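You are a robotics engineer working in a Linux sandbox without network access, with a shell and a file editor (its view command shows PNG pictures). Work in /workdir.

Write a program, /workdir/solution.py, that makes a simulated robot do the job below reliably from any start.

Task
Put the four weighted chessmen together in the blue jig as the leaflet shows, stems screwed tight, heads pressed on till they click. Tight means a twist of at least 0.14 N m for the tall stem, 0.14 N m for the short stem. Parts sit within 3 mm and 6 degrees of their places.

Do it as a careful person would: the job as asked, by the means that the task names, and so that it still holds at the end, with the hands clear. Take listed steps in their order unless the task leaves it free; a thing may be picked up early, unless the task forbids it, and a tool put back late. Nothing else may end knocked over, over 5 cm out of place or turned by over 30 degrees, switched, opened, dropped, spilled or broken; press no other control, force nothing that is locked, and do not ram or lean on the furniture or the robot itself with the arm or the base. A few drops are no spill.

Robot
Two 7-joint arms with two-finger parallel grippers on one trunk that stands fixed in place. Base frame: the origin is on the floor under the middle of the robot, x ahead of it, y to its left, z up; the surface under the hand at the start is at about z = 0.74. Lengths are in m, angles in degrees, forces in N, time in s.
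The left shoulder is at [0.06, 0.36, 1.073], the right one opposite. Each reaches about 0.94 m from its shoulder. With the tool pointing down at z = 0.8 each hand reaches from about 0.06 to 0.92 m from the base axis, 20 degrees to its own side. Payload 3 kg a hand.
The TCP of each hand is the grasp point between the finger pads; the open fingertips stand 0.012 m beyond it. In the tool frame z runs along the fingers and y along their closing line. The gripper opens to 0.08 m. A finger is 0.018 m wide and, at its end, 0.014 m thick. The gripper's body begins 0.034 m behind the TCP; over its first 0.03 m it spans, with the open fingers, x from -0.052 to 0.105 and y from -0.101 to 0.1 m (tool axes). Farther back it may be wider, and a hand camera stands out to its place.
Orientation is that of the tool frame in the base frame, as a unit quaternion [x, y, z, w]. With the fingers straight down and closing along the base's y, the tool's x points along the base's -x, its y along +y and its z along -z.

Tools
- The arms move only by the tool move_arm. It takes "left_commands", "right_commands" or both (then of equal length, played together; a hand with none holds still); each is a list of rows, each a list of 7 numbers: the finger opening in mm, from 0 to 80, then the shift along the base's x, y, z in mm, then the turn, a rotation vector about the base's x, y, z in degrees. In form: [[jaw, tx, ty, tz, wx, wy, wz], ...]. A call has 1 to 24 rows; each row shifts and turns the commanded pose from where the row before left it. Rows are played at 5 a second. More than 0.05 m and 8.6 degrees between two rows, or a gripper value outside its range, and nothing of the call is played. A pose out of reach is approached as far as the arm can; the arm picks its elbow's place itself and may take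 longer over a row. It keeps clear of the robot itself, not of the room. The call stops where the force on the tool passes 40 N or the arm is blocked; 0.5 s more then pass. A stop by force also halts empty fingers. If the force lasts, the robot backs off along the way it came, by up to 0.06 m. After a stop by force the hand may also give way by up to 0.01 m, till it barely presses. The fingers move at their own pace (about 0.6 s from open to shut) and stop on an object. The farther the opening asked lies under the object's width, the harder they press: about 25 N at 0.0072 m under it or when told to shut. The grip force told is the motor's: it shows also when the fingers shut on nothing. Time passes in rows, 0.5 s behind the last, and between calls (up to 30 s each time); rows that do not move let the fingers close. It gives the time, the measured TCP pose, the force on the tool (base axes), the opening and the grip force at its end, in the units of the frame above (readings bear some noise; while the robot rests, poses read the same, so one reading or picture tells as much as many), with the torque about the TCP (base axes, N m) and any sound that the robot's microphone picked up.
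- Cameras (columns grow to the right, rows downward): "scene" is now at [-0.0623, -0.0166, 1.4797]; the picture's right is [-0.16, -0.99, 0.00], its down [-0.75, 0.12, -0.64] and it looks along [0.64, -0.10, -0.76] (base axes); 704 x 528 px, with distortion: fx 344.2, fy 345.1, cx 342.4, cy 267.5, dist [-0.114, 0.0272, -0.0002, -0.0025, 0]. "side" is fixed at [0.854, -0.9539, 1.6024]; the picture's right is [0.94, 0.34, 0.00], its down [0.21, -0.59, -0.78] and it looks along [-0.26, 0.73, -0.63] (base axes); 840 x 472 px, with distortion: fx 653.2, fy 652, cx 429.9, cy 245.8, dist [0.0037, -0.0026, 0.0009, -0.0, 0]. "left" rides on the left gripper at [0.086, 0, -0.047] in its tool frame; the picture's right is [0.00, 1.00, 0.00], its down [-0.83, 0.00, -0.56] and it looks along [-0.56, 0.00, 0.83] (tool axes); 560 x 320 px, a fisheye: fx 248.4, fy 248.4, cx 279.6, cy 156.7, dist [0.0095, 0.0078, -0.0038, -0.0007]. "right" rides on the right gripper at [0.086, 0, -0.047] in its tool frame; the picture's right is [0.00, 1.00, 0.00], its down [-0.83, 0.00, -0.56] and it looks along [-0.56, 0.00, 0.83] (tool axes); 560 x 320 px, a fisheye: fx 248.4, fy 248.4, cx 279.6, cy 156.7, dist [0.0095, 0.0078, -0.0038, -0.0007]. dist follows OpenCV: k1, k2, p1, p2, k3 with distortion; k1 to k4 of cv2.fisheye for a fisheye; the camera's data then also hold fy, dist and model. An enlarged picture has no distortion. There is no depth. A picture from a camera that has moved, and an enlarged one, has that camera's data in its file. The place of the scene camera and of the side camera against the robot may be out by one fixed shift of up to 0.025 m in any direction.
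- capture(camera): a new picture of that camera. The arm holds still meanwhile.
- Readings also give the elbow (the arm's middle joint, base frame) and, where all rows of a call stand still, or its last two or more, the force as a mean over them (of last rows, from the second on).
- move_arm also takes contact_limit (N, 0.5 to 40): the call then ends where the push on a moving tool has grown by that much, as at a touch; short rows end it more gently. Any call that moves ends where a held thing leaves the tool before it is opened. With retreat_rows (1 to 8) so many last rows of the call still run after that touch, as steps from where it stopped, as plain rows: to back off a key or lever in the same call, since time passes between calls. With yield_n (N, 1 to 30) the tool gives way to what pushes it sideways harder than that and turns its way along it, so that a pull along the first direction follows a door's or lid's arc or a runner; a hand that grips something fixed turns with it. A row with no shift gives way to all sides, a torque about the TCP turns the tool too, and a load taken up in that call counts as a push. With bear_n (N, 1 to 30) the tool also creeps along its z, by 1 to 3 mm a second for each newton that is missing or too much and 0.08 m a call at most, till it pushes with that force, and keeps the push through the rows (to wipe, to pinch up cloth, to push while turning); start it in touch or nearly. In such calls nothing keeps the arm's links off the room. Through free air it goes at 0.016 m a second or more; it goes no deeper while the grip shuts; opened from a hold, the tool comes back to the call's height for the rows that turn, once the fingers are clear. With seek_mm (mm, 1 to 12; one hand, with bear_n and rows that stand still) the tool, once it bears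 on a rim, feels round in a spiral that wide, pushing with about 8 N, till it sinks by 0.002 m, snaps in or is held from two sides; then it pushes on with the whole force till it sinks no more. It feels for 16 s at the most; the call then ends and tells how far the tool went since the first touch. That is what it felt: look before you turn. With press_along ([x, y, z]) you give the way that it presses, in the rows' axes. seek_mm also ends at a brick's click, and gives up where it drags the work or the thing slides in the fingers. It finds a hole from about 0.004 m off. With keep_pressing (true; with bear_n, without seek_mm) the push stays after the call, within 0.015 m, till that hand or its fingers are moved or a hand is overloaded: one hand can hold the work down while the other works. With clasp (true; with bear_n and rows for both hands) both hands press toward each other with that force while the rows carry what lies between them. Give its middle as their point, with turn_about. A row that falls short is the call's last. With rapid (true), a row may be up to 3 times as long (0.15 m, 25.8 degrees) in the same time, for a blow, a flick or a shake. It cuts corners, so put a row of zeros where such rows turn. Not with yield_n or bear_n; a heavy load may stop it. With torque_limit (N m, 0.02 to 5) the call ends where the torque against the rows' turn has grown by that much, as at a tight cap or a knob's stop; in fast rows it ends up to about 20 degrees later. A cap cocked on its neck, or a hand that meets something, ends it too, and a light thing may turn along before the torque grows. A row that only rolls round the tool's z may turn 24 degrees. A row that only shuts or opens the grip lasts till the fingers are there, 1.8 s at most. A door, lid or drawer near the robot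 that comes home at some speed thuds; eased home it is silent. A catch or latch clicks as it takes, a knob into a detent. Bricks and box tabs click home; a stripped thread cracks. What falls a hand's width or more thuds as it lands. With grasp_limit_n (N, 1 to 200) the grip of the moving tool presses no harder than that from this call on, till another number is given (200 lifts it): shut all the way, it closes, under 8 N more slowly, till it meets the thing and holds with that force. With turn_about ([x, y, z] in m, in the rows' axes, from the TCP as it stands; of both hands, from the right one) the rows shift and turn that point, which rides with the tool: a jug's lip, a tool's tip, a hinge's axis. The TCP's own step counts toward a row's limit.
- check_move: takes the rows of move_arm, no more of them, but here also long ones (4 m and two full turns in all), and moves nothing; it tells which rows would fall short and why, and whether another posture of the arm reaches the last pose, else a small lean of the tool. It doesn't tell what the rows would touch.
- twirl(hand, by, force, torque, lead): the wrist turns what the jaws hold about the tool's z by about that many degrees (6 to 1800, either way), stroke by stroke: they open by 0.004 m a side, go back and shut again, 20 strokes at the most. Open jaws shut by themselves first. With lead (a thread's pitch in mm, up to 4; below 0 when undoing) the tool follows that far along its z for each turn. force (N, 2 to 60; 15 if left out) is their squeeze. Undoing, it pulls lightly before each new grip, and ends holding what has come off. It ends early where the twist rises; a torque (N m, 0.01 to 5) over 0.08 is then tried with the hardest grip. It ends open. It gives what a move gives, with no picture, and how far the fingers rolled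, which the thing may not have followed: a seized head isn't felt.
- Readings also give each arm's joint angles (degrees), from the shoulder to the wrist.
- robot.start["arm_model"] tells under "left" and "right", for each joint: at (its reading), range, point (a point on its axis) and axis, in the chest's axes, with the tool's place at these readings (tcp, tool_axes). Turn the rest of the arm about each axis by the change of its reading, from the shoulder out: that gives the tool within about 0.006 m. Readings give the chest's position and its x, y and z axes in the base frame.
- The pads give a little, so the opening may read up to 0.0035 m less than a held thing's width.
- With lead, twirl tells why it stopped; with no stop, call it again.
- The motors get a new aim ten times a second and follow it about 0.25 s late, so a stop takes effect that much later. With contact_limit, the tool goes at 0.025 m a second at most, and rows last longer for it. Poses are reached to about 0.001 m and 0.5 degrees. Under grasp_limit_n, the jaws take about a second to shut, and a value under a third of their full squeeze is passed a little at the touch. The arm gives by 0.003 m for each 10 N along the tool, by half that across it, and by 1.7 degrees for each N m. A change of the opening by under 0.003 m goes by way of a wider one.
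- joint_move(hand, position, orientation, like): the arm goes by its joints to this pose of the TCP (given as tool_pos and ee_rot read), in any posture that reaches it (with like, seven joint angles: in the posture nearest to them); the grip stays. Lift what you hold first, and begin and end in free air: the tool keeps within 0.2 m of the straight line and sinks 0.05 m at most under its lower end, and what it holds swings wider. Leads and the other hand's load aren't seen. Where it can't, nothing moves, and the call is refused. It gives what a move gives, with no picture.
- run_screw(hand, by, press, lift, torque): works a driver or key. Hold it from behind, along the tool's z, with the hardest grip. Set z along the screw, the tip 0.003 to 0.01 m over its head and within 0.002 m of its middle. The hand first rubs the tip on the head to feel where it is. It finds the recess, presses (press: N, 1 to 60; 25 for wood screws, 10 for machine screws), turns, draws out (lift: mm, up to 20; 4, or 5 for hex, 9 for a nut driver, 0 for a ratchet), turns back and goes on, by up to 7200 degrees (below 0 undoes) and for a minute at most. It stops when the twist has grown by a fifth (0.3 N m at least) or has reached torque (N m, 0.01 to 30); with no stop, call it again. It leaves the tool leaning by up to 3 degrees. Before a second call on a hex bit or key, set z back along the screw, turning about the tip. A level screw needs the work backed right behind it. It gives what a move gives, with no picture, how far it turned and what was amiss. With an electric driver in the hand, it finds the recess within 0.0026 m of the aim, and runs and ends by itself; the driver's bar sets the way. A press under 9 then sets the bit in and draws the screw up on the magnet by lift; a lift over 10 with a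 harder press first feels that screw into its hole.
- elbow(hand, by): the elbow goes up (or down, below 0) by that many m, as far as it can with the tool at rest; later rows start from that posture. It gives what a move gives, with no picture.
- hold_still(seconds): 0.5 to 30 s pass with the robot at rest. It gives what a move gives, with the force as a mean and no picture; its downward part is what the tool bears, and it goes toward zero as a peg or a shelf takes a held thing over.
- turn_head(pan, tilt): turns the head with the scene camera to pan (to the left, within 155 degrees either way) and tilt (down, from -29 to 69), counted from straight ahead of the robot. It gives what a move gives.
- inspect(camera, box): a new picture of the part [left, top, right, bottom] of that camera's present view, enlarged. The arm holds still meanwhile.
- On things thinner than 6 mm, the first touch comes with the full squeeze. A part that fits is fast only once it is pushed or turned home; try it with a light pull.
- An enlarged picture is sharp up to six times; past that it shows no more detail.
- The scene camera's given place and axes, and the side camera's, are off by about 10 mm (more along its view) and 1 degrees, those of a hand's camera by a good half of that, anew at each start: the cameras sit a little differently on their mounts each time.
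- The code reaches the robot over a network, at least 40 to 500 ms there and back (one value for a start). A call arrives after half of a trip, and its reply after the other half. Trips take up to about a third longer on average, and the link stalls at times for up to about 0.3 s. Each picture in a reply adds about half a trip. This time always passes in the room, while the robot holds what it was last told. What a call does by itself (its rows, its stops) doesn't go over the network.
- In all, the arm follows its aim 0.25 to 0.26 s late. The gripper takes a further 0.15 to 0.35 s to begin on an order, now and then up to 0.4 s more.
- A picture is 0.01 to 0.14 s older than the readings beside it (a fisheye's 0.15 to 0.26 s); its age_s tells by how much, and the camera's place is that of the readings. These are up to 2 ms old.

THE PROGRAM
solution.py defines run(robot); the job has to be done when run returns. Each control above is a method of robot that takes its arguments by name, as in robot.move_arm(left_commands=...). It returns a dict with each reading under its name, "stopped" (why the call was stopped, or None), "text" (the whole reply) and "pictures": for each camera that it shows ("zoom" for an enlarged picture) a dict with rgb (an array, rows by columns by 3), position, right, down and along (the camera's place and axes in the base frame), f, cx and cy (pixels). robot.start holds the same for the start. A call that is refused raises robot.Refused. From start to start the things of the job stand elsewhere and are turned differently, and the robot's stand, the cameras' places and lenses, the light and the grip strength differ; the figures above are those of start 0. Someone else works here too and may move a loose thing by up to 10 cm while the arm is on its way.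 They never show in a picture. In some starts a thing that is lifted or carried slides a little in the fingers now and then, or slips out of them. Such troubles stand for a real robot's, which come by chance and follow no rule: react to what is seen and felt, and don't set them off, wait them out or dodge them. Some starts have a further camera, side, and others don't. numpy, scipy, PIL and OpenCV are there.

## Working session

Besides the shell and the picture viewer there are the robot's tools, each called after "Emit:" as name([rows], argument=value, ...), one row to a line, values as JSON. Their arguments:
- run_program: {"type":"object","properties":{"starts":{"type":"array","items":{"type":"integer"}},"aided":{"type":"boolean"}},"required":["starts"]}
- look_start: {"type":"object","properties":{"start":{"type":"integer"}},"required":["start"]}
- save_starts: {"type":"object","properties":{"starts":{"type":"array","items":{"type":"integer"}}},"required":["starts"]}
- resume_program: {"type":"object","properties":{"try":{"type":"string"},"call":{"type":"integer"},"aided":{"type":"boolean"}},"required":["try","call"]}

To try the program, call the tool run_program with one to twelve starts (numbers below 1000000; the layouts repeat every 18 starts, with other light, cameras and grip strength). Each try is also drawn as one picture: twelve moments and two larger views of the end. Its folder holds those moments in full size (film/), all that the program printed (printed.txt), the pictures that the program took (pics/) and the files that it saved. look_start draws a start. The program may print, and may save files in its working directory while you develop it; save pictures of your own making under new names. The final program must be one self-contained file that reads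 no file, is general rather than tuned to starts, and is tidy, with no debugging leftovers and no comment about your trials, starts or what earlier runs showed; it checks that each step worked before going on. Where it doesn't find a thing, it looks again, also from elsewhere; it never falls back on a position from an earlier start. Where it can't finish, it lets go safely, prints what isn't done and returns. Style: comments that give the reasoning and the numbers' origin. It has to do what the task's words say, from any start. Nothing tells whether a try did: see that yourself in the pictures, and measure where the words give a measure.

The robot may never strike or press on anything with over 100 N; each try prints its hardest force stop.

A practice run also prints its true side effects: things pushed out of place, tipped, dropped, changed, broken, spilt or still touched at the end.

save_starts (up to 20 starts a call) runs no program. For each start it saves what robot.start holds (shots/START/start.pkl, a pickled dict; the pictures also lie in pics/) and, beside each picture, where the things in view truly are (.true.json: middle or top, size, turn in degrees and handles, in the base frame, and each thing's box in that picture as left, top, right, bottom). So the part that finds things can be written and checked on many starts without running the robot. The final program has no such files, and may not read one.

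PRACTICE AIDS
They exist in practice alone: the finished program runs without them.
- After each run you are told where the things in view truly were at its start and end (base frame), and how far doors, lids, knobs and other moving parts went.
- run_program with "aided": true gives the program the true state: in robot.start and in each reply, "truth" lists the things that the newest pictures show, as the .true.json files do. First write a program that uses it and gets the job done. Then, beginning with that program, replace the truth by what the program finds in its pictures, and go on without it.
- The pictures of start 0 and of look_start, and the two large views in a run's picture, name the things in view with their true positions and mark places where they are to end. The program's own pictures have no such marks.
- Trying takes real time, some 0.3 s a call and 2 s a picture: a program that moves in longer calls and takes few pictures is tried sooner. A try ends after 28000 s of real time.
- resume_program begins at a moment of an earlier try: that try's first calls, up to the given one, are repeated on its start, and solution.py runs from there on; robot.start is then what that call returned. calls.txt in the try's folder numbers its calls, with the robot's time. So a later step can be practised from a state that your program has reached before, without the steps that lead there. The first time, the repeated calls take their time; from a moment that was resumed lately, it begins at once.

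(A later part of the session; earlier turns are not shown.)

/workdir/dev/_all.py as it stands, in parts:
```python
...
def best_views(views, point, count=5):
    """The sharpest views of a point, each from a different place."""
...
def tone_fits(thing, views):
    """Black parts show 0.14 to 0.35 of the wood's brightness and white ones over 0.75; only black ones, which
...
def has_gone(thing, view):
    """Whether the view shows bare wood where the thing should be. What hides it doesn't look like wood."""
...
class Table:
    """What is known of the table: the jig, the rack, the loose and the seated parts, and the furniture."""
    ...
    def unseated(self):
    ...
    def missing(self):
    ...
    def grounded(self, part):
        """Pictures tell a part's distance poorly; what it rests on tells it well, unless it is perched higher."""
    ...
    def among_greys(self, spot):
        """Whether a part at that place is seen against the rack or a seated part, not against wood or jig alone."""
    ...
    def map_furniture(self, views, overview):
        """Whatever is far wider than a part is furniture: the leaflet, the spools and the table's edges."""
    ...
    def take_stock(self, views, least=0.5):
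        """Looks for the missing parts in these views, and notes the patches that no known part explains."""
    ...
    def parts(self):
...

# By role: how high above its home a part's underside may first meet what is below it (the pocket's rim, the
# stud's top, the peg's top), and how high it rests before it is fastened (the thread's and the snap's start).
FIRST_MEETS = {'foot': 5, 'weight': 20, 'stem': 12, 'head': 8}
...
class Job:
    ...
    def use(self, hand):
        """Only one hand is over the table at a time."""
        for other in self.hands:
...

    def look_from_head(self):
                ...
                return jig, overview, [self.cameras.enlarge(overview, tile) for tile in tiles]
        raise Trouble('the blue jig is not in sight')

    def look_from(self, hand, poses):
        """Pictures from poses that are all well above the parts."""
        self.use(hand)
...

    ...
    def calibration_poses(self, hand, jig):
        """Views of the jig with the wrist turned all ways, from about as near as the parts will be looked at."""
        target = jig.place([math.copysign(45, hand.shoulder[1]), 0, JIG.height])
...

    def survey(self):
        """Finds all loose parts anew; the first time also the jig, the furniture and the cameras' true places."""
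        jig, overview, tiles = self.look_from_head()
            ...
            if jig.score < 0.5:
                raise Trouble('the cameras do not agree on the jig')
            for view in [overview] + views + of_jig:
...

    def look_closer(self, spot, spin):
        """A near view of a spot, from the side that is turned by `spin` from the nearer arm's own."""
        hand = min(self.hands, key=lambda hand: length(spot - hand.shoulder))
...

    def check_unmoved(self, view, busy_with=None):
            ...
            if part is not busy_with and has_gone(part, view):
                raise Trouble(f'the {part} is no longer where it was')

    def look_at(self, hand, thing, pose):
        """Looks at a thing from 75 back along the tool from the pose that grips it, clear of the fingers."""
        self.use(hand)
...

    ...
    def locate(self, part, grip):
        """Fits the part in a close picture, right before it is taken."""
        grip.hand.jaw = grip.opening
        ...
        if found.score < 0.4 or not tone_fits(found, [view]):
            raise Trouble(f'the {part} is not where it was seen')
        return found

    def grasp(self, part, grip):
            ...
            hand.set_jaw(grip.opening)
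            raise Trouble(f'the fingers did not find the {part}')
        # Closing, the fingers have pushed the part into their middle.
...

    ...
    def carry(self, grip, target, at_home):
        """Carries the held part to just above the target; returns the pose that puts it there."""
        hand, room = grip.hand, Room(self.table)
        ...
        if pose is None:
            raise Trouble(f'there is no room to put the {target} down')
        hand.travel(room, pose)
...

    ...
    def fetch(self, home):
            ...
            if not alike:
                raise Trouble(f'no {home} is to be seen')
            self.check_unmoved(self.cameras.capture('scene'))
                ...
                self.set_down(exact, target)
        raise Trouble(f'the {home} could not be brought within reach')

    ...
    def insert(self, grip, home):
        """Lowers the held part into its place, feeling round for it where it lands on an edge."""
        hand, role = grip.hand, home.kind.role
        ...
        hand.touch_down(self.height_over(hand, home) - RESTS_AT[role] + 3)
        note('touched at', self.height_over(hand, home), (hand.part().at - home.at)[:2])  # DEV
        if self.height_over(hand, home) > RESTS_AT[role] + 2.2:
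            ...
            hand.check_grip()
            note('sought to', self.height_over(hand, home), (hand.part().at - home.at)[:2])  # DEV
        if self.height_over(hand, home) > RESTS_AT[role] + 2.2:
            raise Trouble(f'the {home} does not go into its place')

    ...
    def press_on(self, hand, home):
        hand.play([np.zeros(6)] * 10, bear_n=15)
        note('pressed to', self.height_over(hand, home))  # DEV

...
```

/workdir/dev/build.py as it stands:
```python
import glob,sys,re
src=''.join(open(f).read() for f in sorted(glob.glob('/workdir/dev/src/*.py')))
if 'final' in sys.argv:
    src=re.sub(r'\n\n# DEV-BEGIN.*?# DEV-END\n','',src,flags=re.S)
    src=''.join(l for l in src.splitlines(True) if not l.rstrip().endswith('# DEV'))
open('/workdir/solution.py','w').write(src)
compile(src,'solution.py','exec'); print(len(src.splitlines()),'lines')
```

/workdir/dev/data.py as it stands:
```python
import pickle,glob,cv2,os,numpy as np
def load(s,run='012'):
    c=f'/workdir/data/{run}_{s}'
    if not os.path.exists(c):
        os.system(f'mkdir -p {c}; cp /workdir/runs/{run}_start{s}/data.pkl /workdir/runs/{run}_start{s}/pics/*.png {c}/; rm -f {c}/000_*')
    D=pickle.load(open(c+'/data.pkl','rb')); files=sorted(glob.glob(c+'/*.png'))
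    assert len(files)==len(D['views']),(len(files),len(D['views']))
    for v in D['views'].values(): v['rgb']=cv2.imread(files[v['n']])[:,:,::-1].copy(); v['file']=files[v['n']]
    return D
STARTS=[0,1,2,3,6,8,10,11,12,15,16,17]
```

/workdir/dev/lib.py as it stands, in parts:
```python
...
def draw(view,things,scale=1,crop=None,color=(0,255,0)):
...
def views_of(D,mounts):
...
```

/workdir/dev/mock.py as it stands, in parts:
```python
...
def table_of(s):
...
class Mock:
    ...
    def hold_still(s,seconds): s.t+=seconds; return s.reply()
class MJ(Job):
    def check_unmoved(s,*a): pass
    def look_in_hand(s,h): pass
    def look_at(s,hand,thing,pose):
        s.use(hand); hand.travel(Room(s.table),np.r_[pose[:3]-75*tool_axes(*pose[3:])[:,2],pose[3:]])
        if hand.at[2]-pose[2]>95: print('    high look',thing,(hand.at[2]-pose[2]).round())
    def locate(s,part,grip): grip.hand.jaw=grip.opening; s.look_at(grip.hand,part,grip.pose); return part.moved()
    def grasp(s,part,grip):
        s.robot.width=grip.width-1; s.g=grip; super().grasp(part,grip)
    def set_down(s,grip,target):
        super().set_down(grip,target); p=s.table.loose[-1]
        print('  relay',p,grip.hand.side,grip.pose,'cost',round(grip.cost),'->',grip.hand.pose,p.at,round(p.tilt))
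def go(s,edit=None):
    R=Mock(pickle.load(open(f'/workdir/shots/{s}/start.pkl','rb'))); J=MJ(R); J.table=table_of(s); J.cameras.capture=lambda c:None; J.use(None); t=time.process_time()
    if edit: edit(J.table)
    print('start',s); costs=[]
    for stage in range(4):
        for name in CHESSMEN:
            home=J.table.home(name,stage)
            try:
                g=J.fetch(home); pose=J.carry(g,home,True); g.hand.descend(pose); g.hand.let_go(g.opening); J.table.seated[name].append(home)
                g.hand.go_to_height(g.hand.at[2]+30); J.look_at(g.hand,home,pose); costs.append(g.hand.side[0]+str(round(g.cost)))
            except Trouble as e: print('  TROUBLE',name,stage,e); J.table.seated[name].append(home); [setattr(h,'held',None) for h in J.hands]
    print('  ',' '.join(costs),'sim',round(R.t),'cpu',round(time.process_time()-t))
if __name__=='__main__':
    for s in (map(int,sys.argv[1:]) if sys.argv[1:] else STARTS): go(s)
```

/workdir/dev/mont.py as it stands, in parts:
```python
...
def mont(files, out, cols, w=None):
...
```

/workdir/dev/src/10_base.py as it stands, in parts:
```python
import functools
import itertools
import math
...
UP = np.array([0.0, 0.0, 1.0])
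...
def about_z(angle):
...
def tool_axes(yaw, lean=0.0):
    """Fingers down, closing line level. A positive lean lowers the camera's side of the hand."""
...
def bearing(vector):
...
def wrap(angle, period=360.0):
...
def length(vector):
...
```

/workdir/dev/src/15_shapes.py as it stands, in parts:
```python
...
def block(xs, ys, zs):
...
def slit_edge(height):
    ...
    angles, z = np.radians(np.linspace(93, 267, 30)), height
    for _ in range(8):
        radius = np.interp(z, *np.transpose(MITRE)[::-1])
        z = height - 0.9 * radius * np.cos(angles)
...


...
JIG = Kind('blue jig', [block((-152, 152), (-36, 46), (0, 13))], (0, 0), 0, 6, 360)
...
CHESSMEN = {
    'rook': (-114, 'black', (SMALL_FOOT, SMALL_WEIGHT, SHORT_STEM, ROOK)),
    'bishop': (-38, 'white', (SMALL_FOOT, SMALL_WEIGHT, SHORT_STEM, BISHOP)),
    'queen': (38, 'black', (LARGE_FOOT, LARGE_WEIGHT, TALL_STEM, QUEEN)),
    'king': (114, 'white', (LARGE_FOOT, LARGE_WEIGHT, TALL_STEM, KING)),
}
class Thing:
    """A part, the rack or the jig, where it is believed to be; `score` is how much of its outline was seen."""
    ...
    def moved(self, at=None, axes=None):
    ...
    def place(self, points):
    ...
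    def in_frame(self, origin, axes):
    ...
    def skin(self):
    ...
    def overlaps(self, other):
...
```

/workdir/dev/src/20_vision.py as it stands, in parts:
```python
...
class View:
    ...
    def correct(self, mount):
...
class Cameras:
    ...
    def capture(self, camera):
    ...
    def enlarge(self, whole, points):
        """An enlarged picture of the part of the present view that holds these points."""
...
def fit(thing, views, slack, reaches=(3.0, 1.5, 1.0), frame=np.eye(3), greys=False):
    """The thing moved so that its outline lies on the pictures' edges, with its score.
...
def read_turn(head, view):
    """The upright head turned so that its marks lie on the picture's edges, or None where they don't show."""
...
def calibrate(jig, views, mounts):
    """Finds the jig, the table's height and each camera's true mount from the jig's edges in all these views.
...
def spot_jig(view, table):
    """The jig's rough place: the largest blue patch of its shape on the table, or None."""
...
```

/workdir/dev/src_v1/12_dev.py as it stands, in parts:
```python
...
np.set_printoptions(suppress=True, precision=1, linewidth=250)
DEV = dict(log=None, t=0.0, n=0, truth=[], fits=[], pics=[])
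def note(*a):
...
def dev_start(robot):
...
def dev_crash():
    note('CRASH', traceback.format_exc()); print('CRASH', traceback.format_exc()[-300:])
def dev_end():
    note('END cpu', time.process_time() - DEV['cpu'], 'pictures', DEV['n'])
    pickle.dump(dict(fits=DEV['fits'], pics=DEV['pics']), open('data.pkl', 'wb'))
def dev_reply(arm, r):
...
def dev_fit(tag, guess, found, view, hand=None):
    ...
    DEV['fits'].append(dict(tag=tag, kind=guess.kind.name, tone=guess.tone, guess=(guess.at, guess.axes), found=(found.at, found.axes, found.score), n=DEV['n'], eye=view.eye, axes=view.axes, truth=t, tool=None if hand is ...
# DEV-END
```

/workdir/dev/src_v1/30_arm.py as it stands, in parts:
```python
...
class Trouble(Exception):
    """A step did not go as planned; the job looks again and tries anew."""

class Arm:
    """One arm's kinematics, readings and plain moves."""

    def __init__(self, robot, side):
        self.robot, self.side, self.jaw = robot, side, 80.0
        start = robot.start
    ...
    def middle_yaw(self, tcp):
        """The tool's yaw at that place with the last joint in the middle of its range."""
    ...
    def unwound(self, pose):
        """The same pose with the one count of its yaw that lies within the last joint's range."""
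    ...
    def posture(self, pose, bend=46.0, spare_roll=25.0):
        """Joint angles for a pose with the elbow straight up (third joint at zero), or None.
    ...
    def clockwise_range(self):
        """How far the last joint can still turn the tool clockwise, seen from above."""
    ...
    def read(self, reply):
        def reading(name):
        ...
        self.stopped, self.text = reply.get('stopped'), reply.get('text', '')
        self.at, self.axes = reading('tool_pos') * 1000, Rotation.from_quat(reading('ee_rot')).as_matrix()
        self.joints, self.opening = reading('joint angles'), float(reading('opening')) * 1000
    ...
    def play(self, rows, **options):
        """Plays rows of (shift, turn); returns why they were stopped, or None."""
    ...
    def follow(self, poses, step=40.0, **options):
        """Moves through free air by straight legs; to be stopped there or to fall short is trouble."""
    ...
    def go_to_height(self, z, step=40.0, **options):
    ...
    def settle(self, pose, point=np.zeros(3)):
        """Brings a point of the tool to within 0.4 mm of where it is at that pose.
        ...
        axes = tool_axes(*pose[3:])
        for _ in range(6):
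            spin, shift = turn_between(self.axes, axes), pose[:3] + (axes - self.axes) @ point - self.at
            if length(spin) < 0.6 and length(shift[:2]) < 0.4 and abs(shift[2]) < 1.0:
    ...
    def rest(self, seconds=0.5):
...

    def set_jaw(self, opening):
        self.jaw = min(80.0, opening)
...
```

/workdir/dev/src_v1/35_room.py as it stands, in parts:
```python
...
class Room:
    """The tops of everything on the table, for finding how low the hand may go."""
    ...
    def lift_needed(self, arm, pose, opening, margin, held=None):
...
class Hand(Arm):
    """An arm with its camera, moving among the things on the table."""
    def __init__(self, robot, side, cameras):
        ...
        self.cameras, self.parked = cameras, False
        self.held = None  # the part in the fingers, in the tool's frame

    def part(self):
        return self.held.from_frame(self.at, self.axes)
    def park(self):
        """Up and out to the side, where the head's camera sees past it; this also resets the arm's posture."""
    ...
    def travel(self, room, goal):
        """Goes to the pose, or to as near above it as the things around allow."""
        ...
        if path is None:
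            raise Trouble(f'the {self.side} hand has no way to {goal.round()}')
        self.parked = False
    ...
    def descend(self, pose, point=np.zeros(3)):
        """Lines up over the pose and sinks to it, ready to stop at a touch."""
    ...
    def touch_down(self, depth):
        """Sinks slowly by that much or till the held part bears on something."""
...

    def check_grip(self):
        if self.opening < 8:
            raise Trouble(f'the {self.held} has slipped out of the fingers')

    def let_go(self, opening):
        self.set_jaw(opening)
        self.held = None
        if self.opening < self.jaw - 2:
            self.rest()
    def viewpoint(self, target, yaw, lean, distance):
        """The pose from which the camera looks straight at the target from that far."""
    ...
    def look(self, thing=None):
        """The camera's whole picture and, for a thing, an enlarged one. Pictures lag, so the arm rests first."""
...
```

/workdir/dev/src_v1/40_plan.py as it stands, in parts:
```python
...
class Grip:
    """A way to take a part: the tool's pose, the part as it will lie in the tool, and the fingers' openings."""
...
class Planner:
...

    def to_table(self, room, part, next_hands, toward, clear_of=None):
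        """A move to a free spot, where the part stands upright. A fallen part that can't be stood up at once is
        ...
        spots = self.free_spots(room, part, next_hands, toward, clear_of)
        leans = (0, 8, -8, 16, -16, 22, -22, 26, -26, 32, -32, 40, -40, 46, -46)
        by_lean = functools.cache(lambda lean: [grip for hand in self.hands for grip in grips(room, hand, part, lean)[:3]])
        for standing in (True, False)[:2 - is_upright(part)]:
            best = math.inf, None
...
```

```bash
cd /workdir/dev; OMP_NUM_THREADS=1 timeout 550 python3 t7.py 8 12 17 10 2>&1 | cut -c1-260
```

```text
8 1.2 22.3s 37768 rack (array([711., -77., 741.]), 95, 0.72) missing []
   weak white bishop head [ 725. -111.  748.] [-0.36 -0.3   1.13] 0.54 rival 0.26 tilt 0 0 -144
   best ghost [('steel small weight', array([ 839., -294.,  741.]), 0.47)]
12 0.8 11.3s 28608 rack (array([859., 102., 742.]), 77, 0.43) missing []
   best ghost [('steel small weight', array([ 849., -449.,  742.]), 0.5)]
17 1.0 22.4s 35589 rack (array([705., -35., 742.]), 90, 0.76) missing []
   weak black rook head [513.  35. 740.] [ 0.62 -0.81  1.69] 0.56 rival 0.27 tilt 0 0 111
   best ghost [('white small foot', array([702.,  22., 750.]), 0.33)]
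10 1.0 15.5s 36122 rack (array([708.,  50., 741.]), 90, 0.8) missing []
   best ghost [('white small foot', array([705.,  38., 749.]), 0.31)]
```

```bash
cd /workdir/dev; cat > t22.py <<'EOF'
from lib import *
import pickle
cal=pickle.load(open('/workdir/data/cal012.pkl','rb')); ims=[]
for s,p,r in ((8,[839,-294,745],70),(12,[849,-449,745],70),(12,[859,102,748],150)):
    D=load(s); at,ax,mounts=cal[s][:3]; V=views_of(D,mounts)
    use=[v for k,v in V.items() if k.startswith('tile') or k[-5:-1]=='_sur' or k=='scene']; p=np.array(p,float)
    for v in best_views(use,p,3): ims.append(cv2.resize(draw(v,[],3,crop=(p,r)),(450,450)))
mont(ims,'../pics/a.png',3,450)
EOF
OMP_NUM_THREADS=1 python3 t22.py
```

```text
(no output)
```

View /workdir/pics/a.png

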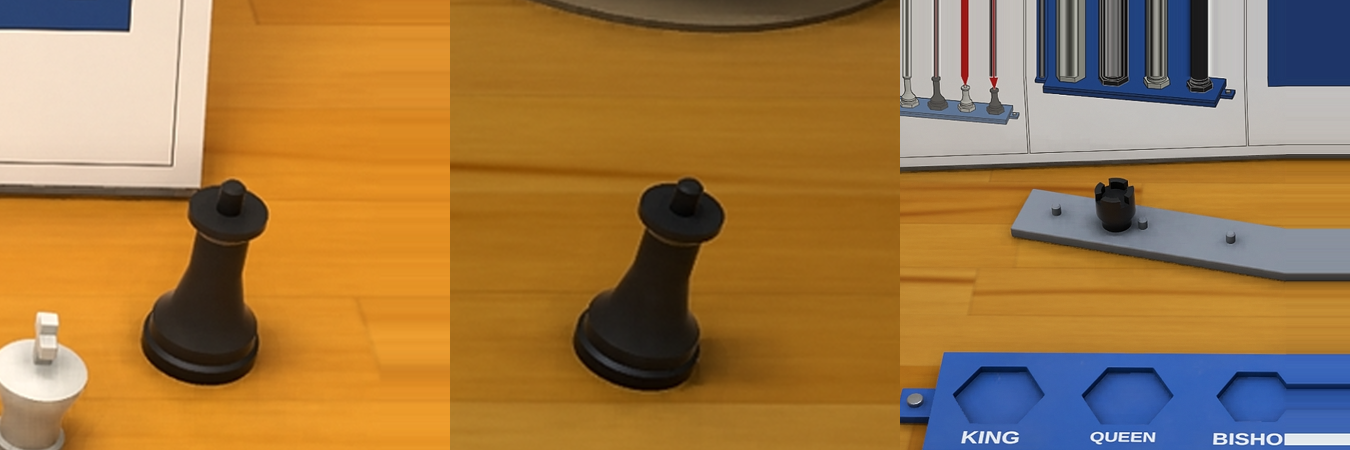

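```bash
cd /workdir/dev; cat > ed.py <<'EOF'
def sub(p,*pairs):
    s=open('/workdir/dev/src/'+p).read()
    for a,b in zip(pairs[::2],pairs[1::2]):
        assert s.count(a)==1,(p,a,s.count(a))
        s=s.replace(a,b)
    open('/workdir/dev/src/'+p,'w').write(s)
EOF
python3 - <<'EOF'
from ed import sub
sub('30_arm.py',"self.robot, self.side, self.jaw = robot, side, 80.0","self.robot, self.side, self.jaw, self.heard_snap = robot, side, 80.0, False",
"        self.at, self.axes = reading('tool_pos')","        self.heard_snap |= 'snap' in self.text.partition('heard:')[2].partition('\\n')[0]\n        self.at, self.axes = reading('tool_pos')",
"for _ in range(6):\n            spin, shift","for _ in range(8):\n            spin, shift")
sub('35_room.py',"        self.held = None  # the part in the fingers, in the tool's frame\n","        self.held = None  # the part in the fingers, in the tool's frame\n        self.grip, self.shut_to = None, 0.0  # how it was taken, and the opening then\n",
'''    def check_grip(self):
        if self.opening < 8:
            raise Trouble(f'the {self.held} has slipped out of the fingers')

    def let_go(self, opening):
        self.set_jaw(opening)
        self.held = None
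''','''    def holds(self):
        return self.held is not None and self.opening > self.shut_to - 5

    def check_grip(self):
        if not self.holds():
            raise Trouble(f'the {self.held} has slipped out of the fingers')

    def let_go(self, opening):
        self.set_jaw(opening)
        self.held = None
''')
sub('40_plan.py','''    def to_table(self, room, part, next_hands, toward, clear_of=None):''','''    def to_table(self, room, part, next_hands, toward, clear_of=None, taken_by=None):''',
'''        leans = (0, 8, -8, 16, -16, 22, -22, 26, -26, 32, -32, 40, -40, 46, -46)
        by_lean = functools.cache(lambda lean: [grip for hand in self.hands for grip in grips(room, hand, part, lean)[:3]])
        for standing''','''        leans = (0,) if taken_by else (0, 8, -8, 16, -16, 22, -22, 26, -26, 32, -32, 40, -40, 46, -46)

        @functools.cache
        def by_lean(lean):
            return [taken_by] if taken_by else [grip for hand in self.hands for grip in grips(room, hand, part, lean)[:3]]

        for standing''')
EOF
grep -h -m2 -o "heard[^]]*" ../data/013/0/log.txt; grep -n -i "heard" ../runs/013_start0/*.txt | head -3
cat > src/50_job.py <<'EOF'


# ---------------------------------------------------------------------------------------------------------
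# Looking round and handling parts

TABLE_HEIGHT = 740.0  # as the task gives it; the calibration refines it


class Handler:
    """Finds the parts, takes them and puts them down."""

    def __init__(self, robot):
        self.robot, self.cameras, self.table = robot, Cameras(robot), None
        self.hands = [Hand(robot, side, self.cameras) for side in ('left', 'right')]
        self.close_views, self.surveys = [], 0

    def use(self, hand):
        """Only one hand is over the table at a time."""
        for other in self.hands:
            if other is not hand:
                other.park()

    def nearer_hand(self, spot):
        return min(self.hands, key=lambda hand: length(spot - hand.shoulder))

    def look_from_head(self):
        """The jig's rough place and a picture of the whole table."""
        self.use(None)
        for pan, tilt in ((0, 42), (20, 48), (-20, 48)):
            self.robot.turn_head(pan=pan, tilt=tilt)
            self.robot.hold_still(seconds=0.5)
            overview = self.cameras.capture('scene')
            jig = self.table.jig if self.table else spot_jig(overview, TABLE_HEIGHT)
            if jig:
                return jig, overview
        raise Trouble('the blue jig is not in sight')

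    def look_from(self, hand, poses):
        """Pictures from poses that are all well above the parts."""
        self.use(hand)
        views = []
        for pose in poses:
            if hand.posture(pose) is not None:
                hand.parked = False
                hand.follow(np.linspace(hand.pose, hand.unwound(pose), 6)[1:])
                views.append(hand.look())
        return views

    def sweep_poses(self, hand):
        """Five views that cover the hand's half of the table from 300 above it; each survey turns them anew."""
        side, yaw = np.sign(hand.shoulder[1]), (0, 30, -30)[self.surveys % 3]
        return [np.array([x, side * y, 1050, yaw, lean]) for x, y, lean in
                ((640, 130, -15), (660, 260, 10), (680, 380, -5), (420, 400, -10), (420, 130, -10))]

    def calibration_poses(self, hand, jig):
        """Views of the jig with the wrist turned all ways, from about as near as the parts will be looked at."""
        target = jig.place([math.copysign(45, hand.shoulder[1]), 0, JIG.height])
        middle, heading = hand.middle_yaw(target), bearing(target - hand.shoulder)
        level = [hand.viewpoint(target, middle + spin, 0, 190 + 50 * (i % 2))
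                 for i, spin in enumerate(np.linspace(-130, 130, 7) * hand.roll_sign)]
        return [hand.viewpoint(target, heading, -25, 260)] + level + [hand.viewpoint(target, heading, 15, 290)]

    def survey(self, known=()):
        """Finds all loose parts anew; the first time also the jig, the furniture and the cameras' true places."""
        jig, overview = self.look_from_head()
        views = [self.cameras.enlarge(overview, block((x, x + 340), (y, y + 300), (TABLE_HEIGHT, TABLE_HEIGHT + 40)))
                 for x in (300, 620) for y in (-600, -300, 0, 300)]
        of_jig = []
        for hand in self.hands:
            views += self.look_from(hand, self.sweep_poses(hand))
            if not self.table:
                of_jig += self.look_from(hand, self.calibration_poses(hand, jig))
        self.surveys += 1
        if not self.table:
            jig = calibrate(jig, views + of_jig, self.cameras.mounts)
            note('jig', jig.at, jig.yaw, jig.score, self.cameras.mounts)  # DEV
            if jig.score < 0.5:
                raise Trouble('the cameras do not agree on the jig')
            for view in [overview] + views:
                view.correct(self.cameras.mounts[view.camera])
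            self.table = Table(jig)
            self.table.map_furniture(views, overview)
        self.table.loose, views, self.close_views = list(known), views + self.close_views, []
        self.table.take_stock(views)
        for spin, least in ((0, 0.5), (70, 0.42), (-70, 0.35)):
            dev_stock(self)  # DEV
            if not self.table.unknown:
                break
            for patch in self.table.unknown[:6]:
                views += self.look_closer(np.r_[patch.mean(0), self.table.level + 15], spin)
            self.table.take_stock(views, least)

    def look_closer(self, spot, spin):
        """A near view of a spot, from the side that is turned by `spin` from the nearer arm's own."""
        hand = self.nearer_hand(spot)
        for lean, distance in ((0, 200), (15, 240), (25, 320), (-15, 240)):
            pose = hand.viewpoint(spot, bearing(spot - hand.shoulder) + spin, lean, distance)
            if hand.posture(pose) is not None:
                self.use(hand)
                with contextlib.suppress(NoWay):
                    hand.travel(Room(self.table), pose)
                    return [self.cameras.enlarge(hand.look(), spot + block((-55, 55), (-55, 55), (-15, 40)))]
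        return []

    def check_unmoved(self, view, busy_with=None):
        for part in self.table.loose:
            if part is not busy_with and has_gone(part, view):
                raise Trouble(f'the {part} is no longer where it was')

    def look_at(self, thing, grip):
        """Looks at a thing from 75 back along the tool from the pose that grips it, clear of the fingers."""
        hand, pose = grip.hand, grip.pose
        self.use(hand)
        hand.jaw = grip.opening
        hand.travel(Room(self.table), np.r_[pose[:3] - 75 * tool_axes(*pose[3:])[:, 2], pose[3:]])
        return hand.look(thing)

    def locate(self, part, grip):
        """Fits the part in a close picture, right before it is taken."""
        whole, close = self.look_at(part, grip)
        self.close_views = [close]
        self.check_unmoved(whole, part)
        tip = 0.2 if part.tilt < 6 else 5
        spin = 10 if part.kind.period or not is_upright(part) else 0.1
        if part.tilt < 3:
            part = self.table.grounded(part.moved(axes=about_z(part.yaw)))
        found = fit(part, [close], [4, 4, 0.1 if part.tilt < 3 else 0.5, tip, tip, spin], (6, 3, 1.5, 1),
                    greys=self.table.among_greys(part.centre))
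        dev_fit('locate', part, found, close)  # DEV
        if found.score < 0.4 or not tone_fits(found, [close]):
            raise Trouble(f'the {part} is not where it was seen')
        if found.kind.role == 'head' and found.tilt < 3:
            found = read_turn(found, close) or found
        return self.table.grounded(found)

    def close_on(self, part, grip):
        hand = grip.hand
        hand.jaw = grip.opening
        hand.travel(Room(self.table), grip.pose)
        hand.descend(grip.pose)
        self.close_views = []
        hand.set_jaw(0)
        note('gripped', str(part), 'width', grip.width, 'opening', hand.opening)  # DEV
        # The pads give by up to 3.5, and a hexagon taken by its corners may settle on its flats.
        if not min(grip.width, part.kind.grip_width) - 5 < hand.opening < grip.width + 3:
            hand.set_jaw(grip.opening)
            raise Trouble(f'the fingers did not find the {part}')

    def grasp(self, part, grip):
        self.close_on(part, grip)
        self.table.loose.remove(part)
        hand = grip.hand
        held = part.in_frame(hand.at, hand.axes)
        # Closing, the fingers have pushed the part into their middle.
        hand.held = held.moved(held.at - [0, held.place(UP * part.kind.band)[1], 0])
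        hand.grip, hand.shut_to, hand.heard_snap = grip, hand.opening, False

    def look_in_hand(self, hand):
        """Whether the part has moved in the fingers; if so, its pose there is corrected.

        Its weight makes it slide down. A shift toward the camera or a swing is harder to see and needs a far
        better fit to be believed. After a slide of 7 a foot or a weight would have left the pads."""
        expected = hand.part()
        view = hand.look(expected)[1]
        hand.check_grip()
        believed = expected
        score = fit(expected, [view], [0.5, 0.2, 0.5, 0.3, 0.3, 0.3], (1, 1), hand.axes, greys=True).score
        for slack, margin in (([0.05, 0.2, 3, 0.1, 0.1, 0.1], 0.08), ([3, 0.2, 3, 0.1, 5, 0.1], 0.15)):
            fits = [fit(expected.moved(expected.at - UP * slid), [view], slack, (4, 2, 1, 1), hand.axes, greys=True)
                    for slid in (0, 5)]
            for found in sorted(fits, key=lambda thing: -thing.score):
                if found.score > max(score + margin, 0.5) and length(found.centre - expected.centre) < 7.5:
                    believed, score = found, found.score
        dev_fit('in hand', expected, Thing(believed.kind, believed.tone, believed.at, believed.axes, score), view, hand)  # DEV
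        hand.held = believed.in_frame(hand.at, hand.axes)
        return believed is not expected

    def carry(self, hand, target, at_home):
        """Carries the held part to just above the target; returns the pose that puts it there."""
        room = Room(self.table)
        for first_look in (True, False):
            hand.grip.held = hand.held
            # The grip may have come out 2 lower than planned; that is within the hand's margins.
            pose = best_placing(room, hand.grip, target.moved(target.at + 2 * UP), at_home)[1]
            if pose is None:
                raise Trouble(f'there is no room to put the {target} down')
            pose[2] -= 2
            hand.travel(room, pose)
            hand.check_grip()
            if not (first_look and self.look_in_hand(hand)):
                return pose

    def set_down(self, hand, target):
        pose, opening = self.carry(hand, target, False), hand.grip.opening
        hand.settle(np.r_[pose[:2], hand.at[2], pose[3:]])
        hand.touch_down(hand.at[2] - pose[2] + min(2.5, -Room(self.table).lift_needed(hand, pose, opening, 0)))
        part = hand.part()
        hand.let_go(opening)
        self.table.loose.append(part.moved(part.at - UP * (part.skin[:, 2].min() - self.table.level)))
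        hand.go_to_height(hand.at[2] + 30, 10)

    def fetch(self, home):
        """Takes a part for that home, after whatever moves on the table are needed; returns the hand."""
        planner = Planner(self.table, self.hands)
        for _ in range(8):
            alike = [part for part in self.table.loose if part.kind is home.kind and part.tone == home.tone]
            if not alike:
                raise Trouble(f'no {home} is to be seen')
            self.check_unmoved(self.cameras.capture('scene'))
            part, grip, target = planner.next_move(min(alike, key=lambda part: length(part.at - home.at)), home)
            note('move', str(part), part.at, grip.hand.side, grip.pose, 'cost', grip.cost, 'to', target.at, target.tilt)  # DEV
            found = self.locate(part, grip)
            self.table.loose[self.table.loose.index(part)] = found
            exact = min(grips(Room(self.table, without=[found]), grip.hand, found, grip.pose[4]),
                        key=lambda other: other.cost + 8 * abs(wrap(other.pose[3] - grip.pose[3])), default=None)
            if exact and length(found.centre - part.centre) < 5:
                self.grasp(found, exact)
                if target is home:
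                    return grip.hand
                self.set_down(grip.hand, target)
        raise Trouble(f'the {home} could not be brought within reach')

    def put_away(self, hand):
        """Puts the held part down on a free spot or, failing that, lowers it where it is."""
        part, hand.grip.held = hand.part(), hand.held
        move = Planner(self.table, self.hands).to_table(Room(self.table), part, [hand], part.at, taken_by=hand.grip)
        with contextlib.suppress(Trouble):
            if move:
                self.set_down(hand, move[2])
        if hand.holds():
            hand.touch_down(max(1.0, hand.part().skin[:, 2].min() - self.table.level))

    def free_hands(self):
        """Leaves both hands empty, open and above everything."""
        for hand in self.hands:
            if not hand.parked:
                hand.rest()
                if hand.holds():
                    self.put_away(hand)
                hand.let_go(hand.jaw or max(hand.opening + 14, 38))
                hand.go_to_height(max(hand.at[2], 930), 20)


# ---------------------------------------------------------------------------------------------------------
# Putting the chessmen together

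# By role: how high above its home a part's underside may first meet what is below it (the pocket's rim, the
# stud's top, the peg's top), and how high it rests before it is fastened (the thread's and the snap's start).
FIRST_MEETS = {'foot': 5, 'weight': 20, 'stem': 12, 'head': 8}
RESTS_AT = {'foot': 0, 'weight': 0, 'stem': 6, 'head': 5.8}
HEIGHT_TOLERANCE = 2.3  # what touch or one picture can tell, and less than the 3 that the task allows

# N m. The task asks for 0.14, and the wrist's torque reads true to about 0.025.
TWIRL_TWIST, PROOF_TWIST, PROVEN_TWIST = 0.17, 0.23, 0.18
PITCH = 2.0  # of the stud's thread, counted in a picture


class Job(Handler):
    def __init__(self, robot):
        super().__init__(robot)
        self.in_doubt = True  # whether the loose parts need a new survey
        self.brought_home = False  # whether the present step's part has been over its place

    def insert(self, hand, home):
        """Lowers the held part into its place, feeling round for it where it lands on an edge."""
        role = home.kind.role

        def spare_height():
            return hand.part().at[2] - home.at[2] - RESTS_AT[role]

        for spiral in (3, 5):
            pose = self.carry(hand, home, True)
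            if abs(pose[4]) > 4:
                raise Trouble(f'the {home} has swung in the fingers')
            self.brought_home = True
            hand.descend(pose + [0, 0, FIRST_MEETS[role] + 4, 0, 0], hand.held.at)
            dev_fault(self, 'above', hand, home)  # DEV
            hand.touch_down(spare_height() + 3)
            note('touched at', spare_height(), (hand.part().at - home.at)[:2])  # DEV
            if spare_height() > HEIGHT_TOLERANCE:
                hand.play([np.zeros(6)] * 2, bear_n=6, seek_mm=spiral)
                hand.check_grip()
                note('sought to', spare_height(), (hand.part().at - home.at)[:2])  # DEV
            if spare_height() > HEIGHT_TOLERANCE and not hand.heard_snap:
                self.look_in_hand(hand)
            if spare_height() < HEIGHT_TOLERANCE or hand.heard_snap:
                return
        raise Trouble(f'the {home} does not go into its place')

    def twirl(self, hand, by, **options):
        hand.read(self.robot.twirl(hand=hand.side, by=by, lead=math.copysign(PITCH, by), **options))
        hand.jaw = hand.opening

    def screw_tight(self, hand, home):
        """Starts the thread under a light push, runs the stem down, and proves the twist by the wrist's reading."""
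        hand.held = None
        hand.play([np.r_[0, 0, 0, 0, 0, -12]] * int(np.clip((hand.clockwise_range() - 15) / 12, 1, 10)), bear_n=4)
        for _ in range(3):
            # The 6 of thread take three turns.
            for _ in range(2):
                self.twirl(hand, 720, torque=TWIRL_TWIST)
                if 'twist' in hand.text:
                    break
            if self.twist_by_collar(hand, home) > PROVEN_TWIST:
                return
        raise Trouble(f'the {home} does not come tight')

    def twist_by_collar(self, hand, home):
        """The twist that the stem holds against the fingers on its collar, which is wider than the shaft and
        so slips later. A degree adds about 0.12 N m, once the foot has turned through its play of up to 6."""
        collar = np.r_[home.at + UP * (home.kind.height - 8), hand.middle_yaw(home.at) + 40, 0]
        hand.set_jaw(38)
        hand.go_to_height(collar[2])
        hand.follow(np.linspace(hand.pose, collar, 3)[1:])
        hand.settle(collar)
        hand.set_jaw(0)
        unloaded = hand.mean_twist()
        for _ in range(12):
            if hand.play([np.r_[0, 0, 0, 0, 0, -1]] + [np.zeros(6)] * 3) or hand.torque[2] - unloaded > PROOF_TWIST:
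                break
        twist = hand.mean_twist() - unloaded
        note('twist', twist, unloaded)  # DEV
        hand.set_jaw(38)
        return twist

    def press_on(self, hand, home):
        """Presses the head on until it clicks, harder and feeling round if it doesn't at first."""
        for push in (dict(bear_n=15), dict(bear_n=25, seek_mm=3)):
            hand.play([np.zeros(6)] * 10, **push)
            note('pressed to', hand.part().at[2] - home.at[2], hand.heard_snap)  # DEV
            if hand.heard_snap:
                return
        self.look_in_hand(hand)
        if hand.part().at[2] - home.at[2] > RESTS_AT['head'] - HEIGHT_TOLERANCE:
            raise Trouble(f'the {home} does not click')

    def sightings(self, home):
        """The part as it is seen on its place, with the picture, from one side after the other."""
        hand = next((hand for hand in self.hands if not hand.parked and length(hand.at[:2] - home.at[:2]) < 20),
                    self.nearer_hand(home.at))
        role, middle = home.kind.role, hand.middle_yaw(home.at)
        yaw = np.clip(hand.pose[3], middle - 120, middle + 120)
        for spin in (0, 100, 200):
            _, view = self.look_at(home, Grip(hand, home, middle + wrap(yaw + spin - middle, 300), 0))
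            slack = [0.5, 0.5, 2, 0.3, 0.3, 5 if role == 'foot' else 0.1]
            found = max((fit(home.moved(home.at + UP * height), [view], slack, greys=True)
                         for height in range(0, FIRST_MEETS[role] + 1, 5)), key=lambda thing: thing.score)
            dev_fit('at home', home, found, view)  # DEV
            # What lies below a missing part shares a third of its outline at most.
            if found.score > 0.45 and tone_fits(found, [view]):
                yield hand, found, view

    def take_up_again(self, home):
        """After a trouble, the hand that grips the part if that was left resting on its place, else None."""
        hand, found, _ = next(self.sightings(home) if self.brought_home else iter(()), (None, None, None))
        self.brought_home = False
        if found and found.at[2] - home.at[2] < RESTS_AT[home.kind.role] + HEIGHT_TOLERANCE:
            for grip in grips(Room(self.table), hand, found, 0)[:1]:
                self.table.loose = [part for part in self.table.loose if not part.overlaps(found)] + [found]
                self.brought_home = True
                self.grasp(found, grip)
                if home.kind.role == 'stem':
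                    # In case the thread has started crooked, it is backed off by a turn first.
                    hand.held = None
                    self.twirl(hand, -360)
                    hand.set_jaw(0)
                return hand
        self.survey([found] if found else [])
        self.in_doubt = False
        return None

    def install(self, name, stage):
        """Puts a part in its place, fastens it, and checks in a picture that it is down."""
        home = self.table.home(name, stage)
        hand = self.take_up_again(home) if self.in_doubt else None
        if hand is None:
            hand = self.fetch(home)
            self.insert(hand, home)
            dev_fault(self, 'inserted', hand, home)  # DEV
        if home.kind.role == 'stem':
            self.screw_tight(hand, home)
        elif home.kind.role == 'head':
            self.press_on(hand, home)
        hand.let_go(hand.grip.opening)
        hand.go_to_height(hand.at[2] + 30, 10)
        if not any(abs(found.at[2] - home.at[2]) < HEIGHT_TOLERANCE for _, found, _ in self.sightings(home)):
            raise Trouble(f'the {home} is not seen down on its place')
        self.table.loose = [part for part in self.table.loose if length(part.at - home.at) > 8]
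        self.table.seated[name].append(home)
        self.brought_home = False

    def straighten(self, name):
        """Turns a head, which stays free to turn on its peg, till its marks face as in the leaflet."""
        home = self.table.home(name, 3)
        for _ in range(4):
            turned = ((hand, read_turn(found, view)) for hand, found, view in self.sightings(home))
            hand, head = next((seen for seen in turned if seen[1]), (None, None))
            if head is None:
                raise Trouble(f'the turn of the {home} cannot be seen')
            error = wrap(home.yaw - head.yaw, home.kind.period or 360)
            note('turn error', error, DEV['marks'])  # DEV
            if abs(error) < 3:
                return
            grip = Grip(hand, head, hand.middle_yaw(home.at) - error / 2, 0)
            self.close_on(head, grip)
            hand.follow(np.linspace(hand.pose, hand.pose + [0, 0, 0, error, 0], 3)[1:])
            hand.let_go(grip.opening)
            hand.go_to_height(hand.at[2] + 30, 10)
        raise Trouble(f'the {home} does not stay turned as in the leaflet')

    def persist(self, step, *arguments):
        """Tries a step up to six times; whether it was done."""
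        for attempt in range(6):
            try:
                if attempt:
                    self.free_hands()
                step(*arguments)
                return True
            except (Trouble, self.robot.Refused) as trouble:
                print(f'Trying again: {trouble}.')
                note('TROUBLE', arguments, trouble)  # DEV
                self.in_doubt = True
        return False

    def work(self):
        """The leaflet's steps in their order: feet, weights, stems, heads. Returns what is not done."""
        if not self.persist(self.survey):
            return ['nothing is put together, as the jig was not found']
        self.in_doubt, undone = False, []
        for stage, name in itertools.product(range(4), CHESSMEN):
            if not self.persist(self.install, name, stage):
                return undone + [f'the {tone} {kind.name} is not in its place' for kind, tone in self.table.unseated()]
            if stage == 3 and not self.persist(self.straighten, name):
                undone.append(f"the {name}'s head may not be turned as in the leaflet")
                self.free_hands()
        overview = self.look_from_head()[1]
        for name, (*_, head) in self.table.seated.items():
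            view = self.cameras.enlarge(overview, head.centre + block(*[(-45, 45)] * 3))
            found = fit(head, [view], [2, 2, 2, 1, 1, 0.1], greys=True)
            dev_fit('final', head, found, view)  # DEV
            if found.score < 0.3:
                undone.append(f'the {name} is no longer seen standing in its pocket')
        return undone

    def stand_clear(self):
        with contextlib.suppress(Trouble, self.robot.Refused):
            self.free_hands()
            self.use(None)


def run(robot):
    dev_start(robot)  # DEV
    job = Job(robot)
    try:
        undone = job.work()
    except Exception:  # DEV
        undone = dev_crash()  # DEV
    finally:
        job.stand_clear()
    print('Not done: ' + '; '.join(undone) + '.' if undone else 'All four chessmen stand finished in the jig.')
    dev_end()  # DEV
EOF
python3 - <<'EOF'
from ed import sub
sub('10_base.py','import functools\n','import contextlib\nimport functools\n')
sub('30_arm.py','''class Arm:''','''class NoWay(Trouble):
    """The arm cannot get to a pose; nothing has moved."""


class Arm:''','''    def set_jaw(self, opening):''','''    def mean_twist(self):
        """The torque about the upright axis, as the mean of three readings."""
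        total = 0.0
        for _ in range(3):
            self.rest()
            total += self.torque[2]
        return total / 3

    def set_jaw(self, opening):''')
sub('35_room.py',"raise Trouble(f'the {self.side} hand has no way to","raise NoWay(f'the {self.side} hand has no way to")
sub('12_dev.py',"print('CRASH', traceback.format_exc()[-300:])","print('CRASH', traceback.format_exc()[-300:]); return ['crash']",
"pickle.dump(dict(fits=DEV['fits'], pics=DEV['pics'])","pickle.dump(dict(fits=DEV['fits'], pics=DEV['pics'], tables=DEV['tables'], mounts=DEV.get('mounts'), jig=DEV.get('jig'))",
"fits=[], pics=[])","fits=[], pics=[], tables=[], faults=FAULTS)","DEV = dict(","FAULTS = {}\nDEV = dict(",
"# DEV-END",'''def dev_stock(job):
    W = job.table; DEV['mounts'], DEV['jig'] = job.cameras.mounts, (W.jig.at, W.jig.axes)
    note('stock', len(W.loose), 'weakest', [f'{t} {t.at.round()} {t.tilt:.0f} {t.score:.2f}' for t in W.loose if t.score < 0.62 or t.tilt > 5], 'rack', W.rack and round(W.rack.score, 2), 'missing', [(k.name, t) for k, t in W.missing()], [p.mean(0).round() for p in W.unknown])
    DEV['tables'].append(dict(n=DEV['n'], jig=DEV['jig'], rack=W.rack and (W.rack.at, W.rack.axes), built=W.built_over, furn=W.furniture.astype(np.float32), loose=[(t.kind.name, t.tone, t.at, t.axes) for t in W.loose], seated={k: len(v) for k, v in W.seated.items()}))
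def dev_fault(job, where, hand, home):
    todo = DEV['faults'].pop((where, str(home)), None)
    if todo is None: return
    note('FAULT', where, str(home), todo); print('FAULT', where, home, todo)
    if todo != 'raise':
        if any(todo): hand.follow([hand.pose + [*todo, 0, 0]], 10)
        hand.let_go(hand.grip.opening)
    raise Trouble('injected')
# DEV-END''')
EOF
python3 build.py
```

```text
heard: snap'
heard: snap'
../runs/013_start0/log.txt:713:1398.4   . r [ 595.5 -162.7  833.7   15.1    0.6] F [ 0.4 -2.1 13.7] Tz 0.01 o 25.2 q [  5. 123.   8.] ['heard: snap']
../runs/013_start0/log.txt:753:1445.7   . r [594.8 -87.3 833.7  15.2   0.3] F [ 0.2 -0.2 14. ] Tz -0.01 o 19.4 q [  8. 116.  16.] ['heard: snap']
../runs/013_start0/log.txt:797:1494.2   . r [594.8 -11.5 860.5  30.3   0.5] F [ 0.2 -1.5 15.1] Tz 0.02 o 26.4 q [ 11. 108.   9.] ['heard: snap']
1775 lines
```

```bash
cd /workdir/dev; python3 - <<'EOF'
from ed import sub
s=open('src/50_job.py').read()
i=s.index('    def persist(self, step, *arguments):')
s=s[:i]+'''    def persist(self, step, *arguments):
        """Tries a step up to six times."""
        for tries_left in range(5, -1, -1):
            try:
                if tries_left < 5:
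                    self.free_hands()
                return step(*arguments)
            except (Trouble, self.robot.Refused) as trouble:
                note('TROUBLE', arguments, trouble)  # DEV
                self.in_doubt = True
                if not tries_left:
                    raise
                print(f'Trying again: {trouble}.')

    def last_look(self):
        """With both hands clear, checks from the head that all four still stand."""
        overview = self.look_from_head()[1]
        for name, (*_, head) in self.table.seated.items():
            view = self.cameras.enlarge(overview, head.centre + block(*[(-45, 45)] * 3))
            found = fit(head, [view], [2, 2, 2, 1, 1, 0.1], greys=True)
            dev_fit('final', head, found, view)  # DEV
            if found.score < 0.3:
                self.flaws.append(f'the {name} is no longer seen standing in its pocket')

    def work(self):
        """The leaflet's steps in their order: feet, weights, stems, heads."""
        self.persist(self.survey)
        for stage, name in itertools.product(range(4), CHESSMEN):
            self.persist(self.install, name, stage)
            if stage == 3:
                try:
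                    self.persist(self.straighten, name)
                except Trouble as trouble:
                    self.flaws.append(str(trouble))
                    self.free_hands()
        self.persist(self.last_look)

    def stand_clear(self):
        with contextlib.suppress(Trouble, self.robot.Refused):
            self.free_hands()
            self.use(None)

    def report(self):
        if not self.table:
            return 'Not done: nothing is put together.'
        undone = [f'the {tone} {kind.name} is not in its place' for kind, tone in self.table.unseated()] + self.flaws
        return f'Not done: {"; ".join(undone)}.' if undone else 'All four chessmen stand finished in the jig.'


def run(robot):
    dev_start(robot)  # DEV
    job = Job(robot)
    try:
        job.work()
    except (Trouble, robot.Refused) as trouble:
        print(f'Giving up: {trouble}.')
    except Exception:  # DEV
        dev_crash()  # DEV
    finally:
        job.stand_clear()
        print(job.report())
    dev_end()  # DEV
'''
open('src/50_job.py','w').write(s)
sub('50_job.py',"hand.let_go(hand.jaw or max(hand.opening + 14, 38))","hand.let_go(max(hand.jaw or hand.opening + 14, 38))",
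"""                if hand.holds():
                    self.put_away(hand)""","""                # A head that has clicked on would take the whole chessman along.
                if hand.holds() and not hand.heard_snap:
                    self.put_away(hand)""",
"if home.kind.role == 'stem':\n                    # In case","if home.kind.role == 'stem' and found.at[2] - home.at[2] > HEIGHT_TOLERANCE:\n                    # In case",
"for spin in (0, 100, 200):","for spin in (0, 90, 180):","wrap(yaw + spin - middle, 300)","wrap(yaw + spin - middle, 270)",
"        self.table.loose = [part for part in self.table.loose if length(part.at - home.at) > 8]\n","",
"        self.close_views, self.surveys = [], 0\n","        self.close_views, self.surveys = [], 0\n        self.in_doubt = True  # whether the loose parts need a new survey\n",
"        self.in_doubt = True  # whether the loose parts need a new survey\n        self.brought_home = False  # whether the present step's part has been over its place\n","        self.brought_home = False  # whether the present step's part has been over its place\n        self.flaws = []\n",
"        self.survey([found] if found else [])\n        self.in_doubt = False\n","        self.survey([found] if found else [])\n",
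"            self.table.take_stock(views, least)\n","            self.table.take_stock(views, least)\n        self.in_doubt = False\n")
s=open('mock.py').read()
i=s.index('class MJ')
s=s[:i]+'''class MJ(Job):
    def check_unmoved(s,*a): pass
    def look_in_hand(s,h): return False
    def locate(s,part,grip):
        hand=grip.hand; s.look_at(part,grip)
        if hand.at[2]-grip.pose[2]>105 and s.verbose: print('    high look',part,(hand.at[2]-grip.pose[2]).round())
        return s.table.grounded(part)
    def grasp(s,part,grip):
        s.robot.width=grip.width-1; super().grasp(part,grip)
    def set_down(s,hand,target):
        super().set_down(hand,target); p=s.table.loose[-1]; grip=hand.grip; s.relays+=1
        if s.verbose: print('  relay',p,hand.side,grip.pose,'cost',round(grip.cost),'->',hand.pose,p.at,round(p.tilt))
Hand.look=lambda s,t=None:(None,None)
def job_of(s,verbose=True):
    R=Mock(pickle.load(open(f'/workdir/shots/{s}/start.pkl','rb'))); J=MJ(R); J.table=table_of(s); J.cameras.capture=lambda c:None; J.use(None); J.verbose=verbose; J.relays=0
    return J
def one(J,name,stage):
    home=J.table.home(name,stage)
    h=J.fetch(home); g=h.grip; pose=J.carry(h,home,True); h.descend(pose); h.let_go(g.opening)
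    h.go_to_height(h.at[2]+30); m=h.middle_yaw(home.at)
    for spin in (0,90,180): J.look_at(home,Grip(h,home,m+wrap(np.clip(pose[3]-m,-120,120)+spin,270),0))
    J.table.seated[name].append(home)
    return h.side[0]+str(round(g.cost))
def go(s):
    J=job_of(s); t=time.process_time(); print('start',s); costs=[]
    for stage in range(4):
        for name in CHESSMEN:
            try: costs.append(one(J,name,stage))
            except Trouble as e: print('  TROUBLE',name,stage,e); J.table.seated[name].append(J.table.home(name,stage)); [setattr(h,'held',None) for h in J.hands]
    print('  ',' '.join(costs),'sim',round(J.robot.t),'cpu',round(time.process_time()-t),flush=True)
if __name__=='__main__':
    for s in (map(int,sys.argv[1:]) if sys.argv[1:] else STARTS): go(s)
'''
open('mock.py','w').write(s)
EOF
python3 build.py; export OMP_NUM_THREADS=1; timeout 560 python3 mk_tables.py 2>&1 | cut -c1-200
```

```text
1787 lines
0 missing [] [] [708.8 -49.5 741.1] 0.6713940316218531
1 missing [] [] [808.2 -99.8 741.2] 0.6876162124505832
2 missing [] [] [758.1 -99.7 741.3] 0.6153903312673452
3 missing [] [] [709.1 -49.5 741.5] 0.6109181750843193
6 missing [] [] [759.5  49.3 741.3] 0.5825813790161023
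8 missing [] [] [710.5 -77.2 741.1] 0.5432405584004661
10 missing [] [] [708.4  49.9 741.1] 0.6087044040328479
11 missing [] [] [708.3  49.1 741.3] 0.63029566221513
12 missing [] [] [858.8 101.8 741.7] 0.6758378046634842
15 missing [] [] [ 740.6 -109.4  740.9] 0.663650051664046
16 missing [] [] [ 720.9 -168.4  740.7] 0.7039857518724649
17 missing [] [] [705.1 -35.2 741.7] 0.5629469104564444
```

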